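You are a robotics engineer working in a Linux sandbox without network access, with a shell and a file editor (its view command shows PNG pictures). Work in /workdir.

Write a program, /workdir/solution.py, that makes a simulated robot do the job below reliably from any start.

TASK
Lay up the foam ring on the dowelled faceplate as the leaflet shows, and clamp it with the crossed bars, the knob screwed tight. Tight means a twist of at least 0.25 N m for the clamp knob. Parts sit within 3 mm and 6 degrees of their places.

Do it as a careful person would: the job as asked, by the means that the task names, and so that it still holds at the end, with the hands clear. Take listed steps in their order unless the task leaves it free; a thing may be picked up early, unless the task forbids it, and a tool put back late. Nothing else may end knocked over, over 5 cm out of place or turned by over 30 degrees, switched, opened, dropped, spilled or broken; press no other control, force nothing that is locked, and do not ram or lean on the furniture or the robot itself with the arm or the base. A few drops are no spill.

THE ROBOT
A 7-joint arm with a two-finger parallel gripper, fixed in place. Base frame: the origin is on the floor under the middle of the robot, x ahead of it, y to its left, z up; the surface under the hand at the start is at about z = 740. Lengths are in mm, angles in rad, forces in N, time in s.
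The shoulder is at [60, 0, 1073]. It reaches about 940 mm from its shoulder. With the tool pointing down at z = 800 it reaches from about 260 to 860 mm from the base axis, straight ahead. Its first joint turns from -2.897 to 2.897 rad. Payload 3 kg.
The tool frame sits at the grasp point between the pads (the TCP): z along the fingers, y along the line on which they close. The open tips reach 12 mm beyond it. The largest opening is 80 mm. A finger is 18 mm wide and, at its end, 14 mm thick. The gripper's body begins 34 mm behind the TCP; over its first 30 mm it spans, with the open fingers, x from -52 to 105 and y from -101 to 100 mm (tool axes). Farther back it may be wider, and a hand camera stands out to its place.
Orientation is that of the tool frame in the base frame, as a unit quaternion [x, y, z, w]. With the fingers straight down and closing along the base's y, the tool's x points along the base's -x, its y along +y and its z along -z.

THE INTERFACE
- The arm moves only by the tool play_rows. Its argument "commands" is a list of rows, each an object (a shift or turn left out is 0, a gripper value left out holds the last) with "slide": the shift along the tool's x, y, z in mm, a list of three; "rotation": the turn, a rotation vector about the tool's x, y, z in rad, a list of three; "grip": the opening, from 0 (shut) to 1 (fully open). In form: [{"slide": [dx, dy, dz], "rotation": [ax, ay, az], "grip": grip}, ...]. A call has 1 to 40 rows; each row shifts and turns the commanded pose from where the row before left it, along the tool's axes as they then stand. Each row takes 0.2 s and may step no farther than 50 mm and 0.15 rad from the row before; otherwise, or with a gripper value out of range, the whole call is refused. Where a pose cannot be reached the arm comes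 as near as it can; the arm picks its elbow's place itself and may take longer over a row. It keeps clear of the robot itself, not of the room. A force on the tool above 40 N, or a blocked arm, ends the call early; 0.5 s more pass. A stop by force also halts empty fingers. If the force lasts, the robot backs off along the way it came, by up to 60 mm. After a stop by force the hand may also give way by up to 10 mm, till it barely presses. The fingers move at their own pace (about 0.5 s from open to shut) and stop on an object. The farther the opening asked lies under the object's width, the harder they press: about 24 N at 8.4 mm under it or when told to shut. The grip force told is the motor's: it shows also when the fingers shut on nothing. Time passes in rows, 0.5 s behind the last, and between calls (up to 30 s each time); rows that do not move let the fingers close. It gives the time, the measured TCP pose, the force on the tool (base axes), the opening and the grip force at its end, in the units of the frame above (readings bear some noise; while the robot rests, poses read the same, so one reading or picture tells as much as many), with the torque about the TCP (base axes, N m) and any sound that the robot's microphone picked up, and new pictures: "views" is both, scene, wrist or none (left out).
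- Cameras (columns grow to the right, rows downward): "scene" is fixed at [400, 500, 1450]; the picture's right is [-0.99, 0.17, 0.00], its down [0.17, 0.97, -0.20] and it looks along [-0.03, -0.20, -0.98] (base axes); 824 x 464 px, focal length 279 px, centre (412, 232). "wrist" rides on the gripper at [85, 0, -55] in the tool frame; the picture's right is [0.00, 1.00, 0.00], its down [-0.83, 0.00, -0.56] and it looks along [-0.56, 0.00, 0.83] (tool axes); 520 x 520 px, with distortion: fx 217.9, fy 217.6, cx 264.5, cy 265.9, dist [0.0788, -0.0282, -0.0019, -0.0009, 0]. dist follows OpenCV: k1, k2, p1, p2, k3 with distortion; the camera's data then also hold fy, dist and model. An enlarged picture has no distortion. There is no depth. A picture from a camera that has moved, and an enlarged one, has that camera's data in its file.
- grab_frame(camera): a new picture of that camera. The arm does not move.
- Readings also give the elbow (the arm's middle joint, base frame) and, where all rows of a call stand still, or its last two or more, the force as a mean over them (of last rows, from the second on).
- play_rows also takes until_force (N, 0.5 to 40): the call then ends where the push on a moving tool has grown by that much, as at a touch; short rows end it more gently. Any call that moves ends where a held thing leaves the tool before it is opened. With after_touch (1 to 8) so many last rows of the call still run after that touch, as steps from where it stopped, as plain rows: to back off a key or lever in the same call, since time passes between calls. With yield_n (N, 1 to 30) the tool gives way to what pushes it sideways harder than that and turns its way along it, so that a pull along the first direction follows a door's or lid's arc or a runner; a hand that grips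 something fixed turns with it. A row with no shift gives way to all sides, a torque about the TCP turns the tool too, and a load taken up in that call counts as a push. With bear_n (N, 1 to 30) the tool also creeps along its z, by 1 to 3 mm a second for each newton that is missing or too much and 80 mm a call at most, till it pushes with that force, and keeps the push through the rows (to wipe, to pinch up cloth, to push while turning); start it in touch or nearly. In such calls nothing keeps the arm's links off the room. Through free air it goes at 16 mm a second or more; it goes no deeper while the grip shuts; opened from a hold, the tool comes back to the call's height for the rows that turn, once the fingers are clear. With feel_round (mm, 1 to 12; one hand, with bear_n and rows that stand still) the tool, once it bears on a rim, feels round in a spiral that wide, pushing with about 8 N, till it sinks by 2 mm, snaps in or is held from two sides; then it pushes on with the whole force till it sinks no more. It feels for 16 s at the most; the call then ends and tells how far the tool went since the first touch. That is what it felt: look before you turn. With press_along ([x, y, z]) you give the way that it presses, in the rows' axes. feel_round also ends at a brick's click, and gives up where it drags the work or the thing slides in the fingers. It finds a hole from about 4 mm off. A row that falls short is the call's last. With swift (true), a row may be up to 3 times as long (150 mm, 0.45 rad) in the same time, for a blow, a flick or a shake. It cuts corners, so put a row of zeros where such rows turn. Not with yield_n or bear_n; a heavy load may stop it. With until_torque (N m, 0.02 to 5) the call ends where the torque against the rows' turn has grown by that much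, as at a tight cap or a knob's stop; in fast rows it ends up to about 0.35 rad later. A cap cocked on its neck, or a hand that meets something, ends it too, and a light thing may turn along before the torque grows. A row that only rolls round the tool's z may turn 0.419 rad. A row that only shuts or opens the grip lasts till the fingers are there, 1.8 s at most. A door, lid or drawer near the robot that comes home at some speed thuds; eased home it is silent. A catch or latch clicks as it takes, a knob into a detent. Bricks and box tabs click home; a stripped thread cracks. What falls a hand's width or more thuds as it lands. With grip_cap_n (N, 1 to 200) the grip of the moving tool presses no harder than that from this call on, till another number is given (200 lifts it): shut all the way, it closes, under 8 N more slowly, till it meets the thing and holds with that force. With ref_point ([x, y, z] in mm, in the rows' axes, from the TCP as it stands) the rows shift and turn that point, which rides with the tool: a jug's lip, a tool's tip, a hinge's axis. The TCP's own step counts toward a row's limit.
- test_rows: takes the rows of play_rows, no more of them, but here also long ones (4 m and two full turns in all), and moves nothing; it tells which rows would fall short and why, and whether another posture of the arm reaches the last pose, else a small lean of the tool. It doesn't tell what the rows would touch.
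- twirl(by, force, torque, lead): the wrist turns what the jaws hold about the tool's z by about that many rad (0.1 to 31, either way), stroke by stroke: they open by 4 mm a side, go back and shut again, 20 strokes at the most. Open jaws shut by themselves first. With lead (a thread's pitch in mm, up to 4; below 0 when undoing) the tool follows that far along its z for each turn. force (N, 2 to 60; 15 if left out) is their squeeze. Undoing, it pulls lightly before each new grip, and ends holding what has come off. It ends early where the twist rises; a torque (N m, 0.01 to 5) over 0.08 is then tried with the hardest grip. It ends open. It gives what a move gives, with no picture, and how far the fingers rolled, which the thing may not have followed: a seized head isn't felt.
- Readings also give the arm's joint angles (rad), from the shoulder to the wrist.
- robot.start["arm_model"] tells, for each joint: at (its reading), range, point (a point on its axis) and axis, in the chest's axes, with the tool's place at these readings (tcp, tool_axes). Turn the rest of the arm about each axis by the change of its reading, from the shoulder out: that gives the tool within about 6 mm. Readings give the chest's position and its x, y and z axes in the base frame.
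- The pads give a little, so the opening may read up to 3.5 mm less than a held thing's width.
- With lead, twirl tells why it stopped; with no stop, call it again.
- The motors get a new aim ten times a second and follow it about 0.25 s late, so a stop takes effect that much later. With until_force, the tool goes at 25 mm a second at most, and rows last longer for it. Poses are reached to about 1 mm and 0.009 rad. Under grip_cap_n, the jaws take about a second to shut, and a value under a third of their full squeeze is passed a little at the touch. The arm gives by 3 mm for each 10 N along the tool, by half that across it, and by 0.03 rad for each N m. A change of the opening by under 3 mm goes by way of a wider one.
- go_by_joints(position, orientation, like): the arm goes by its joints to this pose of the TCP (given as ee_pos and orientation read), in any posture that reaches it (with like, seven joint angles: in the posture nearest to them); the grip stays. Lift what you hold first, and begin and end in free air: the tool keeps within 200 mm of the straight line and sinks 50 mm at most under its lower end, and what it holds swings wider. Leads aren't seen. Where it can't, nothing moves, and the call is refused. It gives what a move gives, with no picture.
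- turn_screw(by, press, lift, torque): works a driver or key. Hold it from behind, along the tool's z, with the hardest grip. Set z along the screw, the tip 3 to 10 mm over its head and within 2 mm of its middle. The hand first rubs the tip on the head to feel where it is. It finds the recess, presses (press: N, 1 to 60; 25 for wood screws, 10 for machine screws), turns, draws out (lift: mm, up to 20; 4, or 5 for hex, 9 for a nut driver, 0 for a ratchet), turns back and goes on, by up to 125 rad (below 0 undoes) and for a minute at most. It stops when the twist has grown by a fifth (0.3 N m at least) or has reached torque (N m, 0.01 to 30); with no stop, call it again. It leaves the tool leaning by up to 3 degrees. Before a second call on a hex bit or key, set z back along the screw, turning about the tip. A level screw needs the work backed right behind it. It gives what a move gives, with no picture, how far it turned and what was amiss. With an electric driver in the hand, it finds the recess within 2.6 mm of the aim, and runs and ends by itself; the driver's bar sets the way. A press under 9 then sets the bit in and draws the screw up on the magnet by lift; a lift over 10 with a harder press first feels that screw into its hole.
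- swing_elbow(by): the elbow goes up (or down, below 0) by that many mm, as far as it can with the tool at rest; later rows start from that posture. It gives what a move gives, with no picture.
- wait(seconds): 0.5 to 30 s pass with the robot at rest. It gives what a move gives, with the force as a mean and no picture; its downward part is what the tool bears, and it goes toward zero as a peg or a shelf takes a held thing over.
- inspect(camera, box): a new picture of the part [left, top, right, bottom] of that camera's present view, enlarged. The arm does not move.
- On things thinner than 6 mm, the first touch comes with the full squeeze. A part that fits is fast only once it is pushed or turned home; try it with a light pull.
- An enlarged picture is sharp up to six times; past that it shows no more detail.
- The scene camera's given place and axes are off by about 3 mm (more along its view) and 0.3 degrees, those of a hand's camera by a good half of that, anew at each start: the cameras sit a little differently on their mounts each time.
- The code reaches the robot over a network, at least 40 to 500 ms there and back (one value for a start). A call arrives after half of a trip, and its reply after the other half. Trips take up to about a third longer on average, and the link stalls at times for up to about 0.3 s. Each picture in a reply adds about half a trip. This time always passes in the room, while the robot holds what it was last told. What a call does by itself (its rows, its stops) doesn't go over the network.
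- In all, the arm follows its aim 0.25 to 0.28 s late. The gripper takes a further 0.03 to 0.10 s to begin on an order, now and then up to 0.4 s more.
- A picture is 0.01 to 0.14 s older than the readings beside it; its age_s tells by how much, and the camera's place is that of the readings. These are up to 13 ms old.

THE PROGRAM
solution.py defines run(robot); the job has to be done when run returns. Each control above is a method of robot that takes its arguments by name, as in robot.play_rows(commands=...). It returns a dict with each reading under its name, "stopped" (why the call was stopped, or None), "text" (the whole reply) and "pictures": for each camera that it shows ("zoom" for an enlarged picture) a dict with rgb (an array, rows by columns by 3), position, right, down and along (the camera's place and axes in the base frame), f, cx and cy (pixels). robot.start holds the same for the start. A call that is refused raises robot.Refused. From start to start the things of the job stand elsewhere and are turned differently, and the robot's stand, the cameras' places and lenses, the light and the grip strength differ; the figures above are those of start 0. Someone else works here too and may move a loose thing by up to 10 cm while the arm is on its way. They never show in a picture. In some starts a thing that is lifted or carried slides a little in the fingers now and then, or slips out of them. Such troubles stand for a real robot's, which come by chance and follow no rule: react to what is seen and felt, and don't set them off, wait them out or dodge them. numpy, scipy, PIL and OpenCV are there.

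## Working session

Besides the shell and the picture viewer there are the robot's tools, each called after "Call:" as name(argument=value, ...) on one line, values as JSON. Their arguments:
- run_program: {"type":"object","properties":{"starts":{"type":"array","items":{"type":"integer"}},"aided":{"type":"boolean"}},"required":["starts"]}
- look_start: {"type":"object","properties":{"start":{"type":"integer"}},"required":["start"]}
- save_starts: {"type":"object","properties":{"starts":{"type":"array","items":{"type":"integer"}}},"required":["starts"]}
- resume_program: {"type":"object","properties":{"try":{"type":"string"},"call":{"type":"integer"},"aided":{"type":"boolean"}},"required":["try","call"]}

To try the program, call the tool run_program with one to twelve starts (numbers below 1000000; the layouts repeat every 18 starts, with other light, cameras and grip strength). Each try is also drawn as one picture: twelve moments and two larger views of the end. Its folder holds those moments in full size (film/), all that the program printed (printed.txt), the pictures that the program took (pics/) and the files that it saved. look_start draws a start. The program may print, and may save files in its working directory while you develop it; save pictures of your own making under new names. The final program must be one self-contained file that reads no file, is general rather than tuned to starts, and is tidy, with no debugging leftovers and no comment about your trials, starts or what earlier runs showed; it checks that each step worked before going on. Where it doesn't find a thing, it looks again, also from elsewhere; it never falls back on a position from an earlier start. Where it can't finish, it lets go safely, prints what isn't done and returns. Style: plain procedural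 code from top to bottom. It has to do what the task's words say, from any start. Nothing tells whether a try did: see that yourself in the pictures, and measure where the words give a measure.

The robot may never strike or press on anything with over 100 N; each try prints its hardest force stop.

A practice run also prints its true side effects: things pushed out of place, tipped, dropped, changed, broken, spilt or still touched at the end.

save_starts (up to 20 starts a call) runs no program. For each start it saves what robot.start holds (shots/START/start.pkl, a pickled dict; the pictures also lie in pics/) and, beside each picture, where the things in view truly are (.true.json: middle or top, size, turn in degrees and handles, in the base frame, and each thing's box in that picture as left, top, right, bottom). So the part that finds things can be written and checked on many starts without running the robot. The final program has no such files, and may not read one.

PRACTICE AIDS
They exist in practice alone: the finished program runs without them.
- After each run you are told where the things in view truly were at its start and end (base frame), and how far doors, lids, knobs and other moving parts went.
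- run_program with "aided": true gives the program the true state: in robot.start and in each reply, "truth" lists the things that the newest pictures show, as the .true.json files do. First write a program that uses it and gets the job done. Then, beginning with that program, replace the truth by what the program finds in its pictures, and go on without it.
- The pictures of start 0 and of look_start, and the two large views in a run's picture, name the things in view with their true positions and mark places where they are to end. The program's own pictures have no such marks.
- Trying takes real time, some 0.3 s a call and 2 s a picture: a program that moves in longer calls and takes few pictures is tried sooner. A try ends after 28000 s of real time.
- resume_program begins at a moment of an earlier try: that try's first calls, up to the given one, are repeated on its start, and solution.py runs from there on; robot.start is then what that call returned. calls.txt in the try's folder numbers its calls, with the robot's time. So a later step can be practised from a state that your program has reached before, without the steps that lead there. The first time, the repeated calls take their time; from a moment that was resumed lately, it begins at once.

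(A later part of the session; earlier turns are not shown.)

```bash
cd /workdir; for r in 036_start0 036_start6 036_start13; do echo == $r; grep -E "PROVOKE [fd]|TURN OVER|TIP |SETTLE|NOT SEATED|FALLEN|SHORT|slide |GONE|HEARD|do_step (plain|blue)" runs/$r/log.txt | cut -c1-150; done; grep " lay " runs/036_start0/log.txt | head -26 | cut -c1-170
```

```text
== 036_start0
  48  115.3 find_parts FALLEN green [(array([621.79,  57.59, 765.52]), 0.0, 0.95)]
  48  115.3 look_closely GONE green
  83  188.7 follow SHORT z 794.8 err [   0.59    0.2  -139.22] rot [ 0. -0.  0.] F [-0.1, -0.1, -0.7] | None
  94  211.7 find_parts FALLEN green [(array([ 307.78, -195.34,  765.52]), 0.0, 1.0)]
 118  274.4 follow SHORT z 923.9 err [ 3.81 -3.61 14.88] rot [ -18.18   15.43 -282.23] F [0.0, 0.7, 0.4] | None
 168  376.1 is_seated NOT SEATED
 186  441.9 settle SETTLE True
 394  830.4 turn_over TURN OVER False
 394  830.4 PROVOKE flip False
 405  862.5 slide plain [-26.79 -64.67   0.  ] lean 0.40
 414  891.6 slide plain [-31.82 -31.82   0.  ] lean 0.40
 422  909.8 follow SHORT z 969.8 err [ 0.58 -0.28  0.78] rot [ 4.86 -1.62 -5.45] F [-0.5, 1.5, -1.3] | stopped in row 5: the held thing left the tool;
 425  914.0 PROVOKE drop
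 427  919.5 find_parts FALLEN plain [(array([381.61, 765.94, 760.52]), 0.0, 1.0)]
 447  962.7 do_step plain True ==========
 479 1020.0 find_parts FALLEN blue [(array([ 530.71, -244.99,  740.52]), 3.14, 0.99)]
 479 1020.0 turn_over TURN OVER True
 479 1020.0 PROVOKE flip True
 510 1104.8 find_parts FALLEN blue [(array([ 531.04, -245.42,  760.52]), 0.0, 0.97)]
 510 1104.8 turn_over TURN OVER True
 520 1158.0 follow SHORT z 969.3 err [ -8.59   3.87 110.78] rot [-130.31  388.09   66.62] F [-0.6, -0.2, -0.8] | None
 521 1158.0 HEARD thud
 523 1162.2 PROVOKE drop
 525 1168.7 find_parts FALLEN blue [(array([ 636.35, -356.43,  760.52]), 0.0, 0.91)]
 544 1224.5 do_step blue True ==========
== 036_start6
  50  111.0 find_parts FALLEN green [(array([830.99, 213.12, 764.99]), 0.0, 0.96)]
  50  111.0 look_closely GONE green
 399  758.7 find_parts FALLEN plain [(array([733.61, 119.95, 739.99]), 3.14, 0.88)]
 399  758.7 turn_over TURN OVER True
 399  758.7 PROVOKE flip True
 432  824.1 find_parts FALLEN plain [(array([731.88, 119.84, 759.99]), 0.0, 0.91)]
 432  824.1 turn_over TURN OVER True
 442  855.2 follow SHORT z 969.4 err [  8.81   6.3  111.41] rot [201.87 283.74 -58.33] F [-0.2, -0.6, -0.7] | None
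 443  855.2 HEARD thud
 445  859.1 PROVOKE drop
 447  865.8 find_parts FALLEN plain [(array([742.78, 213.97, 739.99]), 3.14, 0.78)]
 482  940.1 find_parts FALLEN plain [(array([703.6 , 211.93, 759.99]), 0.0, 0.91)]
 482  940.1 turn_over TURN OVER True
 506  984.0 do_step plain True ==========
 538 1039.7 find_parts FALLEN blue [(array([  84.97, -493.49,  739.99]), 3.14, 0.99)]
 538 1039.7 turn_over TURN OVER True
 538 1039.7 PROVOKE flip True
 543 1075.8 follow SHORT z 780.4 err [ 0.12 -0.51 20.91] rot [5.61 0.82 1.74] F [0.1, 0.4, -0.5] | None
 547 1084.7 turn_over TURN OVER True
 578 1137.8 find_parts FALLEN blue [(array([  84.72, -494.04,  759.99]), 0.0, 0.95)]
 578 1137.8 turn_over TURN OVER True
 588 1185.9 follow SHORT z 969.4 err [-12.89  16.9  111.41] rot [241.37 312.84  61.78] F [-0.1, 0.4, -0.9] | None
 589 1185.9 HEARD thud
 591 1189.8 PROVOKE drop
 593 1196.2 find_parts FALLEN blue [(array([ 121.05, -652.13,  759.99]), 0.0, 0.9)]
 620 1259.7 do_step blue True ==========
== 036_start13
  52  108.3 follow SHORT z 933.4 err [-0.42  1.3  -0.6 ] rot [-1.82 -0.83  2.66] F [0.2, 0.1, 0.4] | stopped in row 4: the held thing left the tool; t
  61  121.0 find_parts FALLEN green [(array([245.28, 652.71, 765.5 ]), 0.0, 0.99), (array([175.13, 442.95, 765.5 ]), 0.0, 0.96)]
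 219  429.3 is_seated NOT SEATED
 236  472.5 is_seated NOT SEATED
 253  514.7 is_seated NOT SEATED
 265  551.9 settle SETTLE True
 448  883.6 find_parts FALLEN plain [(array([ 60.6, 665.2, 740.5]), 3.14, 0.96)]
 448  883.6 turn_over TURN OVER True
 448  883.6 PROVOKE flip True
 479  951.6 find_parts FALLEN plain [(array([ 61.22, 663.73, 760.5 ]), 0.0, 0.96)]
 479  951.6 turn_over TURN OVER True
 489  982.5 follow SHORT z 970.1 err [ -9.33  10.13 111.6 ] rot [-226.48  263.46  -45.12] F [-0.8, 0.3, 0.6] | None
 490  982.5 HEARD thud
 492  986.4 PROVOKE drop
 494  993.2 find_parts FALLEN plain [(array([ 22.74, 726.28, 760.5 ]), 0.0, 0.99)]
 515 1035.0 do_step plain True ==========
 547 1096.2 find_parts FALLEN blue [(array([739.42,  78.09, 740.5 ]), 3.14, 0.99)]
 547 1096.2 turn_over TURN OVER True
 547 1096.2 PROVOKE flip True
 578 1169.1 find_parts FALLEN blue [(array([734.92,  73.7 , 760.5 ]), 0.0, 0.96)]
 578 1169.1 turn_over TURN OVER True
 586 1201.2 follow SHORT z 970.4 err [0.59 0.82 1.4 ] rot [-2.   -0.11  0.  ] F [-0.7, 0.1, -0.4] | stopped in row 5: the held thing left the tool; th
 589 1205.3 PROVOKE drop
 591 1207.8 find_parts FALLEN blue [(array([741.68,  59.17, 760.5 ]), 0.0, 0.94)]
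 610 1267.4 do_step blue True ==========
 459  994.6 lay 0 True z 915.3 err [ 0.02 -0.    0.79] rot [-0.28 -3.46 -5.39] F [-0.6, -1.3, 3.0] [-0.23, -0.13, 0.01] 33.4
 461  996.5 lay 1 True z 909.7 err [-0.58  0.2   1.22] rot [-2.28 -2.11  4.04] F [-2.2, -1.0, 5.5] [-0.18, -0.08, -0.07] 33.4
 462  998.1 lay 2 True z 901.7 err [-0.62  0.53  0.86] rot [ 4.04  5.81 -2.16] F [-0.9, -0.4, 3.5] [-0.22, -0.1, -0.04] 33.4
 463  999.6 lay 3 True z 891.7 err [0.03 0.29 0.03] rot [-1.41 -4.9   3.92] F [-0.6, 0.0, 3.2] [-0.14, -0.15, -0.05] 33.2
 464 1001.1 lay 4 True z 881.4 err [0.23 0.14 0.34] rot [ 1.87  1.02 -4.85] F [1.2, 0.5, 1.9] [-0.05, -0.22, 0.0] 33.6
 465 1002.7 lay 5 True z 869.1 err [ 0.57  0.54 -0.02] rot [1.52 1.96 0.37] F [0.6, -0.2, 1.3] [-0.03, -0.2, 0.04] 33.6
 466 1004.2 lay 6 True z 856.5 err [0.3  0.38 0.56] rot [-1.72 -4.04  2.24] F [0.0, 0.3, -1.0] [-0.1, -0.19, -0.04] 33.6
 468 1006.1 lay 7 True z 842.1 err [0.83 0.69 0.43] rot [ 1.5   4.47 -0.04] F [-0.3, 0.1, 0.8] [-0.02, -0.13, -0.05] 33.6
 469 1007.6 lay 8 True z 827.1 err [-0.15  0.34  0.67] rot [-4.64 -4.05  2.17] F [0.5, 0.3, -0.1] [-0.04, -0.2, 0.09] 33.6
 470 1009.2 lay 9 True z 810.7 err [-0.43  0.27  0.33] rot [ 6.86  5.81 -0.12] F [0.8, 0.1, 0.6] [-0.13, -0.13, 0.06] 33.6
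 471 1010.7 lay 10 True z 793.8 err [0.24 0.31 0.16] rot [-0.51 -1.06 -3.44] F [0.3, 0.1, 0.9] [-0.09, -0.15, 0.01] 33.6
 472 1012.2 lay 11 True z 776.3 err [-0.02  0.1  -0.11] rot [-5.93  1.94 -0.76] F [-0.2, 0.3, 0.6] [-0.07, -0.23, 0.04] 33.6
 473 1013.8 lay 12 True z 758.4 err [ 0.26  0.75 -0.43] rot [ 5.79  6.82 -0.06] F [-0.5, -0.5, -1.4] [0.03, 0.03, 0.05] 33.6
 490 1079.2 lay 0 True z 915.3 err [-0.18  0.6   0.79] rot [-2.28 -8.54  5.66] F [0.6, 1.1, 3.0] [0.06, -0.27, 0.06] 33.5
 492 1081.1 lay 1 True z 910.0 err [0.02 0.2  1.52] rot [-1.24  4.12 -4.77] F [0.5, 1.1, 3.2] [0.02, -0.22, 0.05] 33.5
 493 1082.7 lay 2 True z 902.6 err [-0.02 -0.27  1.76] rot [ 0.01  0.29 -0.99] F [-0.7, 0.0, 3.1] [-0.1, -0.16, 0.0] 33.5
 494 1084.7 lay 3 True z 892.5 err [0.63 0.09 0.83] rot [-1.06 -1.1  -0.7 ] F [-1.2, 0.4, 1.9] [-0.04, -0.15, 0.03] 33.3
 495 1086.2 lay 4 True z 881.0 err [-0.27  0.44 -0.06] rot [-2.99  2.21 -2.29] F [-0.2, 0.3, 0.2] [-0.02, -0.11, 0.03] 33.3
 496 1087.7 lay 5 True z 869.4 err [ 0.07 -0.16  0.28] rot [-0.49 -4.05  2.16] F [0.7, -0.4, 0.0] [-0.1, -0.1, -0.06] 33.3
 497 1089.3 lay 6 True z 855.7 err [ 0.    0.18 -0.24] rot [-0.83 -2.25  0.25] F [-0.1, 0.1, 1.9] [-0.12, -0.2, -0.03] 33.6
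 499 1091.2 lay 7 True z 842.5 err [-0.57  0.59  0.83] rot [6.26 7.35 0.5 ] F [0.6, -0.4, 1.2] [-0.07, -0.15, -0.02] 33.6
 500 1092.8 lay 8 True z 826.7 err [-0.65  0.04  0.27] rot [ 1.13 -5.46  3.03] F [0.4, -0.6, 1.8] [-0.11, -0.2, 0.04] 33.6
 501 1094.3 lay 9 True z 811.2 err [-0.33  0.37  0.83] rot [-3.75 -4.1  -1.14] F [-1.4, -0.2, 1.6] [-0.05, -0.21, 0.01] 33.6
 502 1095.8 lay 10 True z 793.8 err [0.14 0.11 0.16] rot [-0.32  9.31  0.59] F [-0.6, -0.6, 0.7] [-0.09, -0.19, 0.01] 33.6
 503 1097.3 lay 11 True z 776.7 err [-0.52  0.9   0.29] rot [ 2.33  2.05 -0.02] F [0.4, 0.0, -0.5] [-0.05, -0.12, -0.01] 33.6
 504 1098.9 lay 12 True z 759.2 err [-0.64  0.15  0.37] rot [ 1.47 -2.42 -0.06] F [-0.1, 0.8, 0.0] [-0.06, -0.11, 0.05] 33.3
```

```bash
cd /workdir; awk '$1>=72 && $1<=122' runs/036_start0/log.txt | grep -v -E "  fit |VIEW" | cut -c1-220
```

```text
  73  171.4 PROVOKE inward
  73  171.4 do_step green True ==========
  77  179.8 creep True z 784.0 err [ 1.27 -1.2  -0.52] rot [ 2.96  2.69 -1.54] F [0.2, -0.4, -0.7]
  78  181.9 creep True z 765.7 err [ 1.27 -0.9   0.18] rot [ 1.21 -4.3  -1.54] F [0.2, 0.1, -0.5]
  79  183.3 creep True z 763.1 err [ 1.17 -1.    0.58] rot [-0.27 -5.65 -1.54] F [0.1, 0.1, -0.5]
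  80  184.9 set_grip 0.0 -> 47.8
  81  184.9 first_hold misjudged [-0.01 -0.    0.01]
  81  184.9 pick green True lean 0.00 turn 2.15 r 310
  83  186.4 WAIT [302.3, -194.2, 794.7] [302.5, -194.3, 794.8] [1.271, -0.244, -2.224, 2.878, -1.073, 0.229, -1.379] [1.271, -0.244, -2.224, 2.878, -1.075, 0.229, -1.377]
  83  188.7 follow SHORT z 794.8 err [   0.59    0.2  -139.22] rot [ 0. -0.  0.] F [-0.1, -0.1, -0.7] | None
  85  193.0 creep True z 769.3 err [-0.44 -0.18 -0.9 ] rot [ 2.82 -0.14 -5.03] F [0.8, 0.1, -0.6]
  86  195.8 creep False z 762.3 err [-1.04 -0.48  4.1 ] rot [ 1.34 -1.48 -5.02] F [0.0, 0.5, -0.5]
  87  196.9 set_grip 54.5 -> 54.5
  89  200.9 put_back PUT BACK
  94  211.7 find_parts FALLEN green [(array([ 307.78, -195.34,  765.52]), 0.0, 1.0)]
  94  211.7 update_parts missing [] n 15
  96  225.6 update_parts missing [] n 15
  99  238.3 creep True z 784.7 err [ 0.05 -1.29  0.18] rot [-5.8  -2.53 -1.79] F [0.2, -0.2, -0.3]
 100  240.5 creep True z 765.6 err [-0.05 -0.89  0.08] rot [ 5.95  5.35 -1.79] F [0.0, 0.0, 1.0]
 101  241.8 creep True z 762.7 err [-0.25 -0.79  0.18] rot [ 4.01 -4.46 -1.79] F [-0.9, 0.1, 0.1]
 102  243.4 set_grip 0.0 -> 48.0
 103  243.4 first_hold misjudged [-0.17  0.06  0.3 ]
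 103  243.4 pick green True lean 0.00 turn 2.14 r 310
 106  250.4 fit_held SLID green shift [-2.29 -0.18  0.43] turn [ 0.09 -0.08  2.71] met 0.99
 107  255.1 creep True z 882.5 err [ 0.32  0.9  -0.52] rot [-1.55 -0.06  0.51] F [-0.4, -1.1, -0.6]
 108  256.3 creep True z 878.2 err [ 0.22 -0.1  -0.82] rot [-1.55 -0.06  0.51] F [-0.7, 0.0, -0.4]
 109  257.2 creep True z 876.5 err [ 0.22 -0.3  -0.52] rot [ 5.56 -1.26  0.52] F [0.0, -1.3, -0.3]
 110  259.3 creep True z 867.6 err [ 0.22 -0.   -0.42] rot [-3.38 -0.87  0.51] F [0.3, 0.0, -0.6]
 111  261.6 creep True z 852.7 err [-0.16 -0.12  0.18] rot [-3.38 -0.87  0.51] F [-0.5, 1.0, -0.3]
 111  261.6 lower_onto_pins True entry 874.0 z 852.7 err [ 0.52 -0.8  68.68] rot [-3.38 -0.87  0.51] F [-0.5, 1.0, -0.3]
 112  262.8 set_grip 54.5 -> 54.3
 118  272.2 WAIT [323.2, 357.0, 923.9] [323.2, 357.0, 923.9] [2.443, 1.646, -1.747, 2.457, 1.553, 1.805, -3.644] [2.443, 1.646, -1.747, 2.457, 1.553, 1.805, -3.644]
 118  274.4 follow SHORT z 923.9 err [ 3.81 -3.61 14.88] rot [ -18.18   15.43 -282.23] F [0.0, 0.7, 0.4] | None
 118  274.4 PROVOKE inward
 118  274.4 do_step green True ==========
 121  285.1 creep True z 785.0 err [ 0.45 -1.11  0.48] rot [-2.   -2.    2.53] F [-0.5, 0.2, 0.4]
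 122  287.2 creep True z 765.8 err [ 0.15 -1.01  0.28] rot [-2.   -2.   -5.47] F [0.3, 0.0, 0.4]
```

```bash
cd /workdir; awk '$1>=205 && $1<=265' runs/036_start13/log.txt | grep -v -E "  fit |UNSEEN" | cut -c1-160;  awk '$1>=538 && $1<=552' runs/036_start6/log.txt | grep -v -E "  fit |UNSEEN" | cut -c1-200
```

```text
 205  407.4 VIEW 44 bring_onto_pins
 206  409.1 creep True z 879.7 err [-0.35 -0.67 -1.22] rot [ 2.82 -4.8  -1.49] F [0.0, 0.7, -1.2]
 207  410.2 creep True z 877.2 err [ 0.65 -0.07  0.28] rot [-6.01 -0.1  -3.46] F [-0.1, 0.3, 0.0]
 208  411.1 creep True z 875.2 err [0.15 0.33 0.28] rot [-0.38  2.8   4.44] F [0.2, -0.1, -0.4]
 209  413.3 creep True z 864.9 err [-0.95 -0.47 -1.02] rot [-0.38  2.8   4.44] F [0.0, 0.5, -0.1]
 210  415.5 creep True z 852.3 err [ 0.13 -0.55 -0.12] rot [ 6.16 -0.23 -5.45] F [0.1, 0.8, -0.1]
 210  415.5 lower_onto_pins True entry 871.9 z 852.3 err [-0.55  0.13 45.38] rot [ 6.16 -0.23 -5.45] F [0.1, 0.8, -0.1]
 211  416.6 set_grip 50.5 -> 49.9
 214  419.5 VIEW 45 seen_on_seat
 217  423.7 VIEW 46 seen_on_seat
 219  429.3 VIEW 47 seen_on_seat
 219  429.3 is_seated NOT SEATED
 221  435.8 creep True z 858.3 err [-0.07  1.16 -0.53] rot [ 1.76 -0.26 -4.46] F [-0.2, -0.1, 0.3]
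 222  441.2 creep False z 829.4 err [-0.87  0.06  6.57] rot [-3.15  3.82 -1.87] F [0.2, 0.3, 0.1]
 227  455.3 creep True z 857.7 err [ 0.6  -0.3  -1.13] rot [ 2.42 -5.13  1.66] F [-0.2, -0.7, 0.1]
 228  457.4 creep False z 851.0 err [ 0.8  -0.4  28.17] rot [2.25 5.73 3.12] F [-0.4, -1.0, 2.5]
 231  462.6 VIEW 48 seen_on_seat
 234  466.9 VIEW 49 seen_on_seat
 236  472.5 VIEW 50 seen_on_seat
 236  472.5 is_seated NOT SEATED
 238  479.0 creep True z 858.3 err [-0.79 -0.04 -0.53] rot [-2.74 -0.67 -2.78] F [-0.8, 0.5, -0.1]
 239  484.3 creep False z 829.1 err [0.11 0.06 6.27] rot [-2.38  5.67 -1.78] F [-1.5, -1.1, 1.5]
 244  497.9 creep True z 859.3 err [1.   1.2  0.47] rot [ 3.18  3.73 -1.25] F [-0.1, -0.4, 0.9]
 245  500.1 creep False z 851.0 err [ 0.5   0.3  28.17] rot [ 4.3   6.25 -3.15] F [-0.3, -0.4, 1.8]
 248  505.1 VIEW 51 seen_on_seat
 251  509.4 VIEW 52 seen_on_seat
 253  514.7 VIEW 53 seen_on_seat
 253  514.7 is_seated NOT SEATED
 255  521.2 creep True z 860.1 err [0.33 0.56 1.27] rot [ 1.03 -2.01 -6.39] F [-0.1, -0.5, -0.3]
 256  527.1 creep False z 829.6 err [-0.77 -0.64  6.77] rot [-2.27  0.98  4.37] F [-1.2, -0.3, 2.2]
 261  541.1 creep True z 859.4 err [-0.2  -0.6   0.57] rot [ 1.06 -1.58 -2.98] F [0.3, 0.6, -0.3]
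 262  546.6 creep False z 829.6 err [ 0.1  -0.4   6.77] rot [ 2.57 -0.52  5.97] F [-1.4, -0.8, 1.2]
 265  551.9 VIEW 54 seen_on_seat
 265  551.9 settle SETTLE True
 538 1039.7 VIEW 95 look_over
 538 1039.7 find_parts FALLEN blue [(array([  84.97, -493.49,  739.99]), 3.14, 0.99)]
 538 1039.7 update_parts missing [] n 3
 538 1039.7 turn_over TURN OVER True
 538 1039.7 PROVOKE flip True
 540 1069.8 VIEW 96 look_closely
 541 1072.7 creep True z 781.5 err [-0.68  0.69  3.01] rot [5.61 0.82 1.74] F [0.5, 0.1, -0.3]
 543 1073.8 WAIT [81.2, -411.9, 780.5] [81.2, -411.9, 780.4] [-0.152, -1.344, -2.096, 2.726, -2.859, 0.866, -1.663] [-0.152, -1.344, -2.096, 2.726, -2.859, 0.866, -1.663]
 543 1075.8 follow SHORT z 780.4 err [ 0.12 -0.51 20.91] rot [5.61 0.82 1.74] F [0.1, 0.4, -0.5] | None
 543 1075.8 creep False z 780.4 err [ 0.12 -0.51 20.91] rot [5.61 0.82 1.74] F [0.1, 0.4, -0.5]
 547 1084.7 VIEW 97 look_over
 547 1084.7 update_parts missing [] n 3
 547 1084.7 pick blue False lean 0.80 turn 3.14 r 412
 547 1084.7 turn_over TURN OVER True
 549 1091.5 VIEW 98 look_closely
 550 1094.2 creep True z 779.7 err [-0.76 -1.3   1.21] rot [-0.6  -0.91 -0.99] F [0.3, -0.8, -0.1]
 551 1096.3 creep True z 760.4 err [-0.76 -0.9   0.91] rot [-0.6  -0.91 -0.99] F [0.7, 0.0, -0.7]
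 552 1097.5 creep True z 756.9 err [-1.06  0.    0.41] rot [-0.6  -0.91 -0.99] F [0.6, 0.6, -0.5]
```

```bash
cd /workdir; ls; wc -l src/*; cat mk.sh; cp -r src src_bak7; python3 lint.py
```

```text
b1.py
b2.py
ba.py
cal14.npy
devlib.py
ev.sh
h1.py
h2.py
h3.py
h4.py
h5.py
h6.py
hook_bars.py
hook_hang.py
layouts.pkl
layouts.py
lib.py
lib_old.py
lint.py
m1.py
m2.py
m3.py
mk.sh
mkdrop.sh
mkfirst.sh
mkres.sh
mkset.py
off.py
pics
resume.py
resumev.py
runs
shots
show.py
simplan.py
snip1.py
snip2.py
snip3.py
solution.py
src
src_bak1
src_bak2
src_bak3
src_bak4
src_bak5
src_bak6
start0
t1.py
t10.py
t11.py
t12.py
t2.py
t3.py
t4.py
t5.py
t6.py
t7.py
t8.py
t9.py
tile.py
truth.py
vw.py
  369 src/a_kit.py
   89 src/b_arm.py
  409 src/c_vision.py
  147 src/d_plate.py
  148 src/debug.py
  283 src/e_plan.py
  480 src/f_act.py
   12 src/run_survey.py
 1937 total
cd /workdir/src; cat a_kit.py b_arm.py c_vision.py d_plate.py e_plan.py > ../lib.py
[ -f f_act.py ] && cat f_act.py >> ../lib.py
cat ../lib.py debug.py > ../solution.py
unused []
1778 lines
```

```bash
cd /workdir; cat src/a_kit.py src/b_arm.py
```

```text
"""Lay up the foam ring on the dowelled faceplate and clamp it, in the leaflet's order.

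The hand's camera measures the plate and the parts by fitting their edges. Each part is then measured again from
near, picked up, measured in the fingers, lowered over its pins by touch and checked on its seat. A part that
slips out is looked for and, if it has toppled, stood up again.

Lengths are in mm, angles in rad. A pose is a 4x4 matrix in the base frame. A part's own frame lies in its top
face, z up: at its hole, or for a foam segment at the centre of the ring, with x through the segment's middle.
"""
import itertools

import cv2
import numpy as np
from scipy import ndimage
from scipy.spatial import KDTree
from scipy.spatial.transform import Rotation

# ---------------------------------------------------------------- the kit and the robot

STEPS = ['prop'] + ['green'] * 4 + ['cream'] * 4 + ['pink'] * 4 + ['plain', 'blue', 'washer', 'knob']
SEGMENTS = {'green': (109.0, 30.0), 'cream': (105.0, 15.0), 'pink': (101.0, 30.0)}    # outer radius, holes' degrees
ROUNDS = {'prop': 17.0, 'washer': 16.0, 'knob': 22.0}                                 # outer radius
BARS = ('plain', 'blue')
HEIGHT = dict(prop=75.0, green=25.0, cream=25.0, pink=25.0, plain=20.0, blue=20.0, washer=10.0, knob=28.0,
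              plate=21.0)
SEAT = dict(prop=75.0, green=25.0, cream=50.0, pink=75.0, plain=95.0, blue=95.0, washer=105.0, knob=133.0)
RING_INNER, SEGMENT_HOLE, STUD_HOLE, KNOB_HUB, KNOB_STAR = 63.1, 4.8, 5.8, 11.0, 16.0
BAR_HALF_LENGTH, BAR_HALF_WIDTH, NOTCH_HALF = 100.0, 17.0, 17.9
PLATE_RADIUS, PLATE_HEIGHT, DOWEL_HEIGHT, STUD_HEIGHT = 120.0, 21.0, 90.0, 122.5
LEAFLET_HALF, LEAFLET_SLOPE = 214.0, 0.42
DOWEL_ANGLES = np.radians([quarter + side for quarter in (0, 90, 180, 270) for side in (-15, 15)])
DOWELS = 84.1 * np.c_[np.cos(DOWEL_ANGLES), np.sin(DOWEL_ANGLES)]
GRASP_HEIGHT = dict(prop=-7.0, green=-3.0, cream=-3.0, pink=-3.0, plain=-2.0, blue=-2.0, washer=3.5, knob=-6.0)
PITCHES = (0.0, -0.12, 0.12, -0.25, 0.25, 0.4)
SIDE_PITCHES = (-0.2, -0.3, -0.4, 0.8, 0.88, -0.1, 0.0, 0.7, 0.6, 0.15, 0.3, 0.45)
STEADY = dict(prop=0.22, washer=0.6, knob=0.3)      # tilt from which a part rocks upright by itself
APPROACH_GAP, RELEASE_GAP, HOVER = 13.0, 8.0, 42.0
TIPPING_OPENING, BAR_END_GRASP, PAST_UPRIGHT = 50.0, 82.0, 0.2
NUDGES = ((0, 0), (0.9, 0.5), (-0.9, -0.5), (-0.5, 0.9), (0.5, -0.9))
THREAD_PITCH, KNOB_TORQUE = 1.5, 0.45

# Hue (degrees) and range of saturation in the plane of log(R/G), log(B/G), against the grey of the table.
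COLOURS = dict(green=(-160, 0.18, 2.0), cream=(-70, 0.10, 0.42), pink=(-5, 0.18, 0.9), blue=(135, 0.22, 3.0),
               plain=(-58, 0.30, 1.3), prop=(-58, 0.30, 1.3), plate=(-33, 0.35, 1.5))
# How far to each side of an expected edge the picture is searched, round by round of a fit.
WIDE_SPANS, SPANS, FINE_SPANS = (20, 10, 5, 2, 1), (5, 3, 2, 1.2, 0.8), (3, 2, 1.2, 0.8)

TABLE_GUESS = 740.0
SHOULDER = np.array([60.0, 0.0, 1073.0])
WRIST_NEAR, WRIST_FAR = 222.0, 709.0        # usable distances from the shoulder to the wrist
YAW_RANGE = (-1.75, 3.3)                    # usable yaw of the tool against the arm's direction
CAMERA_PLACE = np.array([85.0, 0.0, -55.0])
CAMERA_AXES = np.array([[0.0, 1.0, 0.0], [-0.827, 0.0, -0.562], [-0.562, 0.0, 0.827]])
# Where the hand looks at the plate from: the wrist's turn, its pitch, the distance and how far aside.
CHECK_STANDS = ((0.0, 0.3, 215, 0), (2.0, 0.0, 215, 0))
PLATE_STANDS = ((0.0, 0.5, 235, 0), (-1.3, 0.0, 165, 60), (-0.3, 0.0, 165, -70), (0.6, 0.15, 290, 100),
                (1.4, -0.15, 235, -80), (2.0, 0.0, 165, 70), (2.9, 0.0, 175, -40))
UP = np.array([0.0, 0.0, 1.0])

job = {}    # what is known of the arm, the table and the parts


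# ---------------------------------------------------------------- poses

def pose(place=(0, 0, 0), turn=(0, 0, 0)):
    matrix = np.eye(4)
    matrix[:3, :3] = cv2.Rodrigues(np.array(turn, float))[0]
    matrix[:3, 3] = place
    return matrix


def flat(x, y, z, yaw=0.0):
    return pose((x, y, z), (0, 0, yaw))


def tool_down(place, yaw, pitch=0.0):
    """Fingers down, the camera behind them as seen along yaw; a positive pitch swings the tips backward."""
    return flat(*place, yaw) @ pose(turn=(0, np.pi + pitch, 0))


def shifted(matrix, shift):
    return pose(shift) @ matrix


def raised(matrix, height):
    return shifted(matrix, (0, 0, height))


def at_height(matrix, z):
    return raised(matrix, z - matrix[2, 3])


def inverse(matrix):
    return np.linalg.inv(matrix)


def apply(matrix, points):
    return np.asarray(points, float) @ matrix[:3, :3].T + matrix[:3, 3]


def turn_of(matrix):
    return Rotation.from_matrix(matrix[:3, :3]).as_rotvec()


def angle_between(a, b):
    return np.linalg.norm(turn_of(inverse(a) @ b))


def yaw_of(matrix):
    return np.arctan2(matrix[1, 0], matrix[0, 0])


def lean_of(matrix):
    return np.arccos(min(1.0, abs(matrix[2, 2])))


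def backed(tool, distance):
    """The tool drawn back from a grasp, as straight up as the pads' plane allows."""
    way = UP - tool[2, 1] * tool[:3, 1]
    return shifted(tool, distance * way / np.linalg.norm(way))


def direction(angle):
    return np.array([np.cos(angle), np.sin(angle), 0.0])


def polar(place):
    x, y = np.asarray(place[:2]) - SHOULDER[:2]
    return np.hypot(x, y), np.arctan2(y, x)


def lean_and_yaw(tool):
    """Splits the tool's orientation into its lean from straight down and its yaw, unwound as the wrist has it."""
    axis = np.cross(-UP, tool[:3, 2])
    lean = axis / max(np.linalg.norm(axis), 1e-9) * np.arccos(np.clip(-tool[2, 2], -1, 1))
    upright = pose(turn=-lean) @ tool
    neutral = polar(tool[:3, 3])[1] + np.mean(YAW_RANGE)
    yaw = np.arctan2(-upright[1, 0], -upright[0, 0])
    return lean, neutral + (yaw - neutral + np.pi) % (2 * np.pi) - np.pi


def wrist_turn(tool):
    return lean_and_yaw(tool)[1] - polar(tool[:3, 3])[1]


def wrist_of(tool):
    """The middle of the wrist, and that of the forearm's end, which stands out beside it."""
    behind = tool[:3, 3] - 207.0 * tool[:3, 2]
    inward = SHOULDER - behind - (SHOULDER - behind) @ tool[:3, 2] * tool[:3, 2]
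    x, y, _ = inward @ tool[:3, :3] / np.linalg.norm(inward)
    return apply(tool, [(88 * x, 88 * y, -207), (88 * x - 85 * y, 88 * y + 85 * x, -207)])


def in_reach(tool, spare=0.0):
    return (WRIST_NEAR + spare < np.linalg.norm(wrist_of(tool)[0] - SHOULDER) < WRIST_FAR - spare
            and YAW_RANGE[0] + spare / 100 < wrist_turn(tool) < YAW_RANGE[1] - spare / 100)


# ---------------------------------------------------------------- shapes

def own_middle(kind):
    """The middle of the part's top face, in its own frame."""
    return np.array([0.92 * (SEGMENTS[kind][0] + RING_INNER) / 2 if kind in SEGMENTS else 0.0, 0.0, 0.0])


def middle(kind, where):
    return apply(where, own_middle(kind))


def beyond_both(a, b):
    """Signed distance from a corner whose two faces lie at the signed distances a and b."""
    return np.hypot(np.maximum(a, 0), np.maximum(b, 0)) + np.minimum(np.maximum(a, b), 0)


def outline_distance(kind, x, y):
    """Signed distance from the part's outline as seen from above, in its own frame."""
    if kind in SEGMENTS:
        radius = np.hypot(x, y)
        a, b = np.maximum(radius - SEGMENTS[kind][0], RING_INNER - radius), (np.abs(y) - x) * np.sqrt(0.5)
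    elif kind in BARS:
        a, b = np.abs(x) - BAR_HALF_LENGTH, np.abs(y) - BAR_HALF_WIDTH
    else:
        return np.hypot(x, y) - ROUNDS.get(kind, PLATE_RADIUS)
    return beyond_both(a, b)


def solid_distance(kind, where, points):
    x, y, z = apply(inverse(where), points).T
    return beyond_both(outline_distance(kind, x, y), np.maximum(z, -z - HEIGHT[kind]))


def arc_edge(centre, radius, count, span=np.pi, outward=1, cap=1):
    """Edge samples, one to a row: point, tangent, normal of the side face, normal of the top or bottom face.

    A sample without the last lies on a round side and shows only in outline."""
    angles = np.linspace(-span, span, count, endpoint=span < np.pi)
    radial = np.c_[np.cos(angles), np.sin(angles), np.zeros(count)]
    return np.c_[centre + radius * radial, np.cross(UP, radial), outward * radial, np.tile(cap * UP, (count, 1))]


def line_edge(start, end, count, side, cap=1):
    tangent = np.subtract(end, start) / np.linalg.norm(np.subtract(end, start))
    return np.c_[np.linspace(start, end, count), np.tile(np.r_[tangent, side, cap * UP], (count, 1))]


def hole_edge(centre, radius, cap=1):
    return arc_edge(centre, radius, 20, outward=0, cap=cap)


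def side_edges(radius, top, bottom, count):
    sides = [direction(angle) for angle in np.arange(48) * np.pi / 24]
    return [line_edge(radius * side - top * UP, radius * side - bottom * UP, count, side, 0) for side in sides]


def segment_edges(kind):
    outer, holes = SEGMENTS[kind]
    edges = []
    for z, cap in ((0.0, 1), (-HEIGHT[kind], -1)):
        edges += [arc_edge((0, 0, z), outer, 36, 0.74, 1, cap), arc_edge((0, 0, z), RING_INNER, 24, 0.72, -1, cap)]
        for side in (-1, 1):
            along, out = direction(side * np.pi / 4), direction(side * 3 * np.pi / 4)
            origin = z * UP - 0.5 * out
            edges.append(line_edge(origin + (RING_INNER + 3) * along, origin + (outer - 3) * along, 14, out, cap))
            edges.append(hole_edge(z * UP + np.hypot(*DOWELS[0]) * direction(side * np.radians(holes)),
                                   SEGMENT_HOLE, cap))
    return edges


def bar_edges(kind):
    length, width, notched = BAR_HALF_LENGTH, BAR_HALF_WIDTH, 1 if kind == 'plain' else -1
    edges = []
    for z, cap in ((0.0, 1), (-HEIGHT[kind], -1)):
        floor = -HEIGHT[kind] / 2 if cap == notched else z
        edges.append(hole_edge((0, 0, floor), STUD_HOLE, cap))
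        for s in (-1, 1):
            edges += [line_edge((e * 21, s * width, z), (e * 97, s * width, z), 16, (0, s, 0), cap) for e in (-1, 1)]
            edges.append(line_edge((-14, s * width, floor), (14, s * width, floor), 6, (0, s, 0), cap))
            edges.append(line_edge((s * length, -14, z), (s * length, 14, z), 14, (s, 0, 0), cap))
            if cap == notched:
                edges.append(line_edge((s * NOTCH_HALF, -14, z), (s * NOTCH_HALF, 14, z), 10, (-s, 0, 0), cap))
    return edges


def round_edges(kind):
    radius, depth = ROUNDS[kind], KNOB_STAR if kind == 'knob' else HEIGHT[kind]
    hole = 5.3 if kind == 'knob' else STUD_HOLE
    edges = [arc_edge((0, 0, 0), radius, 48), hole_edge((0, 0, 0), hole),
             arc_edge((0, 0, -depth), radius, 48, cap=-1), hole_edge((0, 0, -HEIGHT[kind]), hole, -1)]
    if kind == 'knob':
        edges.append(arc_edge((0, 0, -HEIGHT[kind]), KNOB_HUB, 32, outward=0, cap=-1))
        edges += side_edges(radius - 0.5, 3, depth - 3, 6) + side_edges(KNOB_HUB, depth + 3, HEIGHT[kind] - 2, 5)
    if kind == 'prop':
        edges += side_edges(radius, 4, depth - 4, 14)
    return edges


EDGES = {kind: np.vstack(segment_edges(kind)) for kind in SEGMENTS}
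EDGES.update({kind: np.vstack(bar_edges(kind)) for kind in BARS})
EDGES.update({kind: np.vstack(round_edges(kind)) for kind in ROUNDS})
EDGES['rim'] = arc_edge((0, 0, 0), PLATE_RADIUS, 90)
EDGES['tips'] = np.vstack([arc_edge((x, y, DOWEL_HEIGHT), 2.1, 12) for x, y in DOWELS])
EDGES['plate'] = np.vstack([EDGES['rim'], EDGES['tips'], arc_edge((0, 0, STUD_HEIGHT), 4.0, 16)])


def face_points(kind):
    """Points all over the part's top face and along its edges."""
    x, y = np.mgrid[-120:121:8, -120:121:8].reshape(2, -1)
    inside = outline_distance(kind, x, y) < 0
    return np.vstack([np.c_[x, y, 0 * x][inside], EDGES[kind][:, :3]])


POINTS = {kind: face_points(kind) for kind in EDGES if kind in HEIGHT}
PINS = [(x, y, 4.0, DOWEL_HEIGHT) for x, y in DOWELS] + [(0.0, 0.0, 5.0, STUD_HEIGHT)]
POINTS['plate'] = np.vstack([face_points('rim')] + [arc_edge((x, y, z), radius, 8)[:, :3] for x, y, radius, top in PINS
                                                     for z in np.linspace(10, top, 12)])
POINTS['leaflet'] = np.array([(LEAFLET_SLOPE * up, side, up) for up in range(0, 290, 10)
                              for side in np.linspace(-LEAFLET_HALF - 10, LEAFLET_HALF + 10, 45)])

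# Boxes round the hand, in the tool's frame: body, its swell, the box at its back, camera, bracket, wrist.
HAND_BOXES = [((-22, -103, -100), (22, 103, -34)), ((-32, -70, -100), (32, 70, -50)), ((-53, -35, -100), (0, 35, -55)),
              ((72, -16, -80), (108, 16, -40)), ((0, -8, -100), (85, 8, -66)), ((-65, -90, -190), (65, 90, -105))]


def finger_boxes(opening):
    boxes = []
    for inner, outer, near, far in ((0, 14, -8, 12), (4, 21, -21, -8), (4, 27, -34, -21)):
        inner, outer = inner + opening / 2, outer + opening / 2
        boxes += [((-9, inner, near), (9, outer, far)), ((-9, -outer, near), (9, -inner, far))]
    return boxes


def corners(low, high):
    return np.array(list(itertools.product(*zip(low, high))), float)


HAND_CORNERS = np.vstack([corners(*box) for box in HAND_BOXES])


# ---------------------------------------------------------------- what lies where

def apart(kind, a, b):
    """The farthest that a point of the part lies apart in these two poses."""
    points = np.array([(0, 0, 0), (0, 0, -HEIGHT[kind])]) if kind in ROUNDS else EDGES[kind][::7, :3]
    return np.linalg.norm(apply(a, points) - apply(b, points), axis=1).max()


def tilt_of(kind, where):
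    """How far the part is from upright; all but the knob and the bars are alike both ways up."""
    return np.arccos(np.clip(where[2, 2], -1, 1)) if kind in BARS + ('knob',) else lean_of(where)


def is_toppled(kind, where):
    return tilt_of(kind, where) > (0.3 if kind in ROUNDS else 0.7)


def is_upside_down(kind, where):
    return tilt_of(kind, where) > 2.2


def above_table(kind, where):
    return apply(where, POINTS[kind])[:, 2].min() - job['table']


def is_plain_upright(kind, where):
    return tilt_of(kind, where) < 0.01 and above_table(kind, where) < 1


def is_over_plate(place, margin):
    return np.linalg.norm(place[:2] - job['plate'][:2, 3]) < PLATE_RADIUS + margin


def placed_parts():
    return [(kind, job['plate'] @ seat) for kind, seat in job['placed']]


def solids_near(place, but=None):
    """The plate, the parts on it and the loose parts round this place, as (kind, pose)."""
    solids = [(part['kind'], part['pose']) for part in job['parts'] if part is not but]
    solids += placed_parts() + [('plate', job['plate'])]
    return [(kind, where) for kind, where in solids if solid_distance(kind, where, [place])[0] < 130]


def steps_left():
    return STEPS[len(job['placed']):]


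def kinds_left():
    return list(dict.fromkeys(steps_left()))


def missing_kinds():
    found = [part['kind'] for part in job['parts']]
    return [kind for kind in kinds_left() if found.count(kind) < steps_left().count(kind)]


def is_lost(kind):
    """Tells whether the part that is due has been found once and is now missing."""
    return job['stretch'] is not None and kind == steps_left()[0] and kind in missing_kinds()


def forget(part):
    job['parts'] = [other for other in job['parts'] if other is not part]


def within_table(place):
    """How far the place lies inside the stretch of the table over which the kit was laid out."""
    return cv2.pointPolygonTest(job['stretch'], tuple(place[:2]), True)


# ---------------------------------------------------------------- the arm

def tool_now():
    reading = job['reading']
    return pose(reading['ee_pos'], Rotation.from_quat(reading['orientation']).as_rotvec())


def is_at(aim, slack):
    return np.linalg.norm(tool_now()[:3, 3] - aim[:3, 3]) < slack and angle_between(tool_now(), aim) < slack / 200


def note(reading, aim=None, trust=0.0):
    """Takes in a reply and tells whether the arm got to the aim.

    The arm wanders about its aim, more so in fast moves. The pose from which the next rows count is therefore moved
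    toward the measured one only by the share trust."""
    job['reading'] = reading
    expected = aim is not None and not reading['stopped']
    if expected and not is_at(aim, 5):
        job['reading'] = job['robot'].wait(seconds=1.5)
    arrived = expected and is_at(aim, 11)
    job['aim'] = tool_now()
    if arrived:
        job['aim'] = shifted(job['aim'], (1 - trust) * (aim[:3, 3] - job['aim'][:3, 3]))
    return arrived


def rows_between(start, end, step):
    turn = turn_of(inverse(start) @ end)
    shift = end[:3, 3] - start[:3, 3]
    count = int(max(1, np.ceil(np.linalg.norm(shift) / step), np.ceil(np.linalg.norm(turn) / 0.14)))
    axes = [(start @ pose(turn=turn * i / count))[:3, :3] for i in range(count)]
    return [{'slide': (a.T @ shift / count).tolist(), 'rotation': (turn / count).tolist()} for a in axes]


def follow(path, step=45.0, opening=None, **options):
    """Moves the tool through the poses of the path. Tells whether it got to the last one."""
    rows, aims = [], []
    aim = job['aim']
    for end in path:
        for row in rows_between(aim, end, step):
            aim = aim @ pose(row['slide'], row['rotation'])
            rows.append(row)
            aims.append(aim)
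    if opening is not None:
        rows[0]['grip'] = min(opening / 80.0, 1.0)
    for first in range(0, len(rows), 40):
        reply = job['robot'].play_rows(commands=rows[first:first + 40], **options)
        if not note(reply, aims[first:first + 40][-1], 0.5 if step < 4 else 0.15):
            return False
    return True


def set_grip(opening):
    note(job['robot'].play_rows(commands=[{'grip': min(opening / 80.0, 1.0)}]), job['aim'])
    return job['reading']['opening']


def level_path(start, end):
    """Straight from pose to pose, round the zone too near the shoulder, the wrist turning within its range."""
    (lean_a, yaw_a), (lean_b, yaw_b) = lean_and_yaw(start), lean_and_yaw(end)
    nearest = min(polar(start[:3, 3])[0], polar(end[:3, 3])[0], 360.0)
    count = int(max(1, np.ceil(np.linalg.norm(end[:3, 3] - start[:3, 3]) / 38), np.ceil(abs(yaw_b - yaw_a) / 0.125),
                    np.ceil(np.linalg.norm(lean_b - lean_a) / 0.06)))
    path = []
    for share in np.arange(1, count + 1) / count:
        place = start[:3, 3] + share * (end[:3, 3] - start[:3, 3])
        radius, azimuth = polar(place)
        place = place + max(0.0, nearest - radius) * direction(azimuth)
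        lean, yaw = lean_a + share * (lean_b - lean_a), yaw_a + share * (yaw_b - yaw_a)
        path.append(pose(place, lean) @ tool_down((0, 0, 0), yaw))
    return path


def travel_height(hanging=15.0):
    return job['table'] + PLATE_HEIGHT + STUD_HEIGHT + hanging + 25.0


def go_to(target, hanging=15.0, opening=None):
    """Up, across above the stud with what hangs under the tool, and down to the target, where it settles."""
    start, height = job['aim'], travel_height(hanging)
    if np.linalg.norm(target[:2, 3] - start[:2, 3]) < 25 and angle_between(start, target) < 0.3:
        return follow([target] * 3, opening=opening)
    if start[2, 3] < height - 5 and not follow([at_height(start, height)]):
        return False
    path = level_path(job['aim'], at_height(target, max(height, target[2, 3])))
    return follow(path + [path[-1]] + [target] * 4, opening=opening)
```

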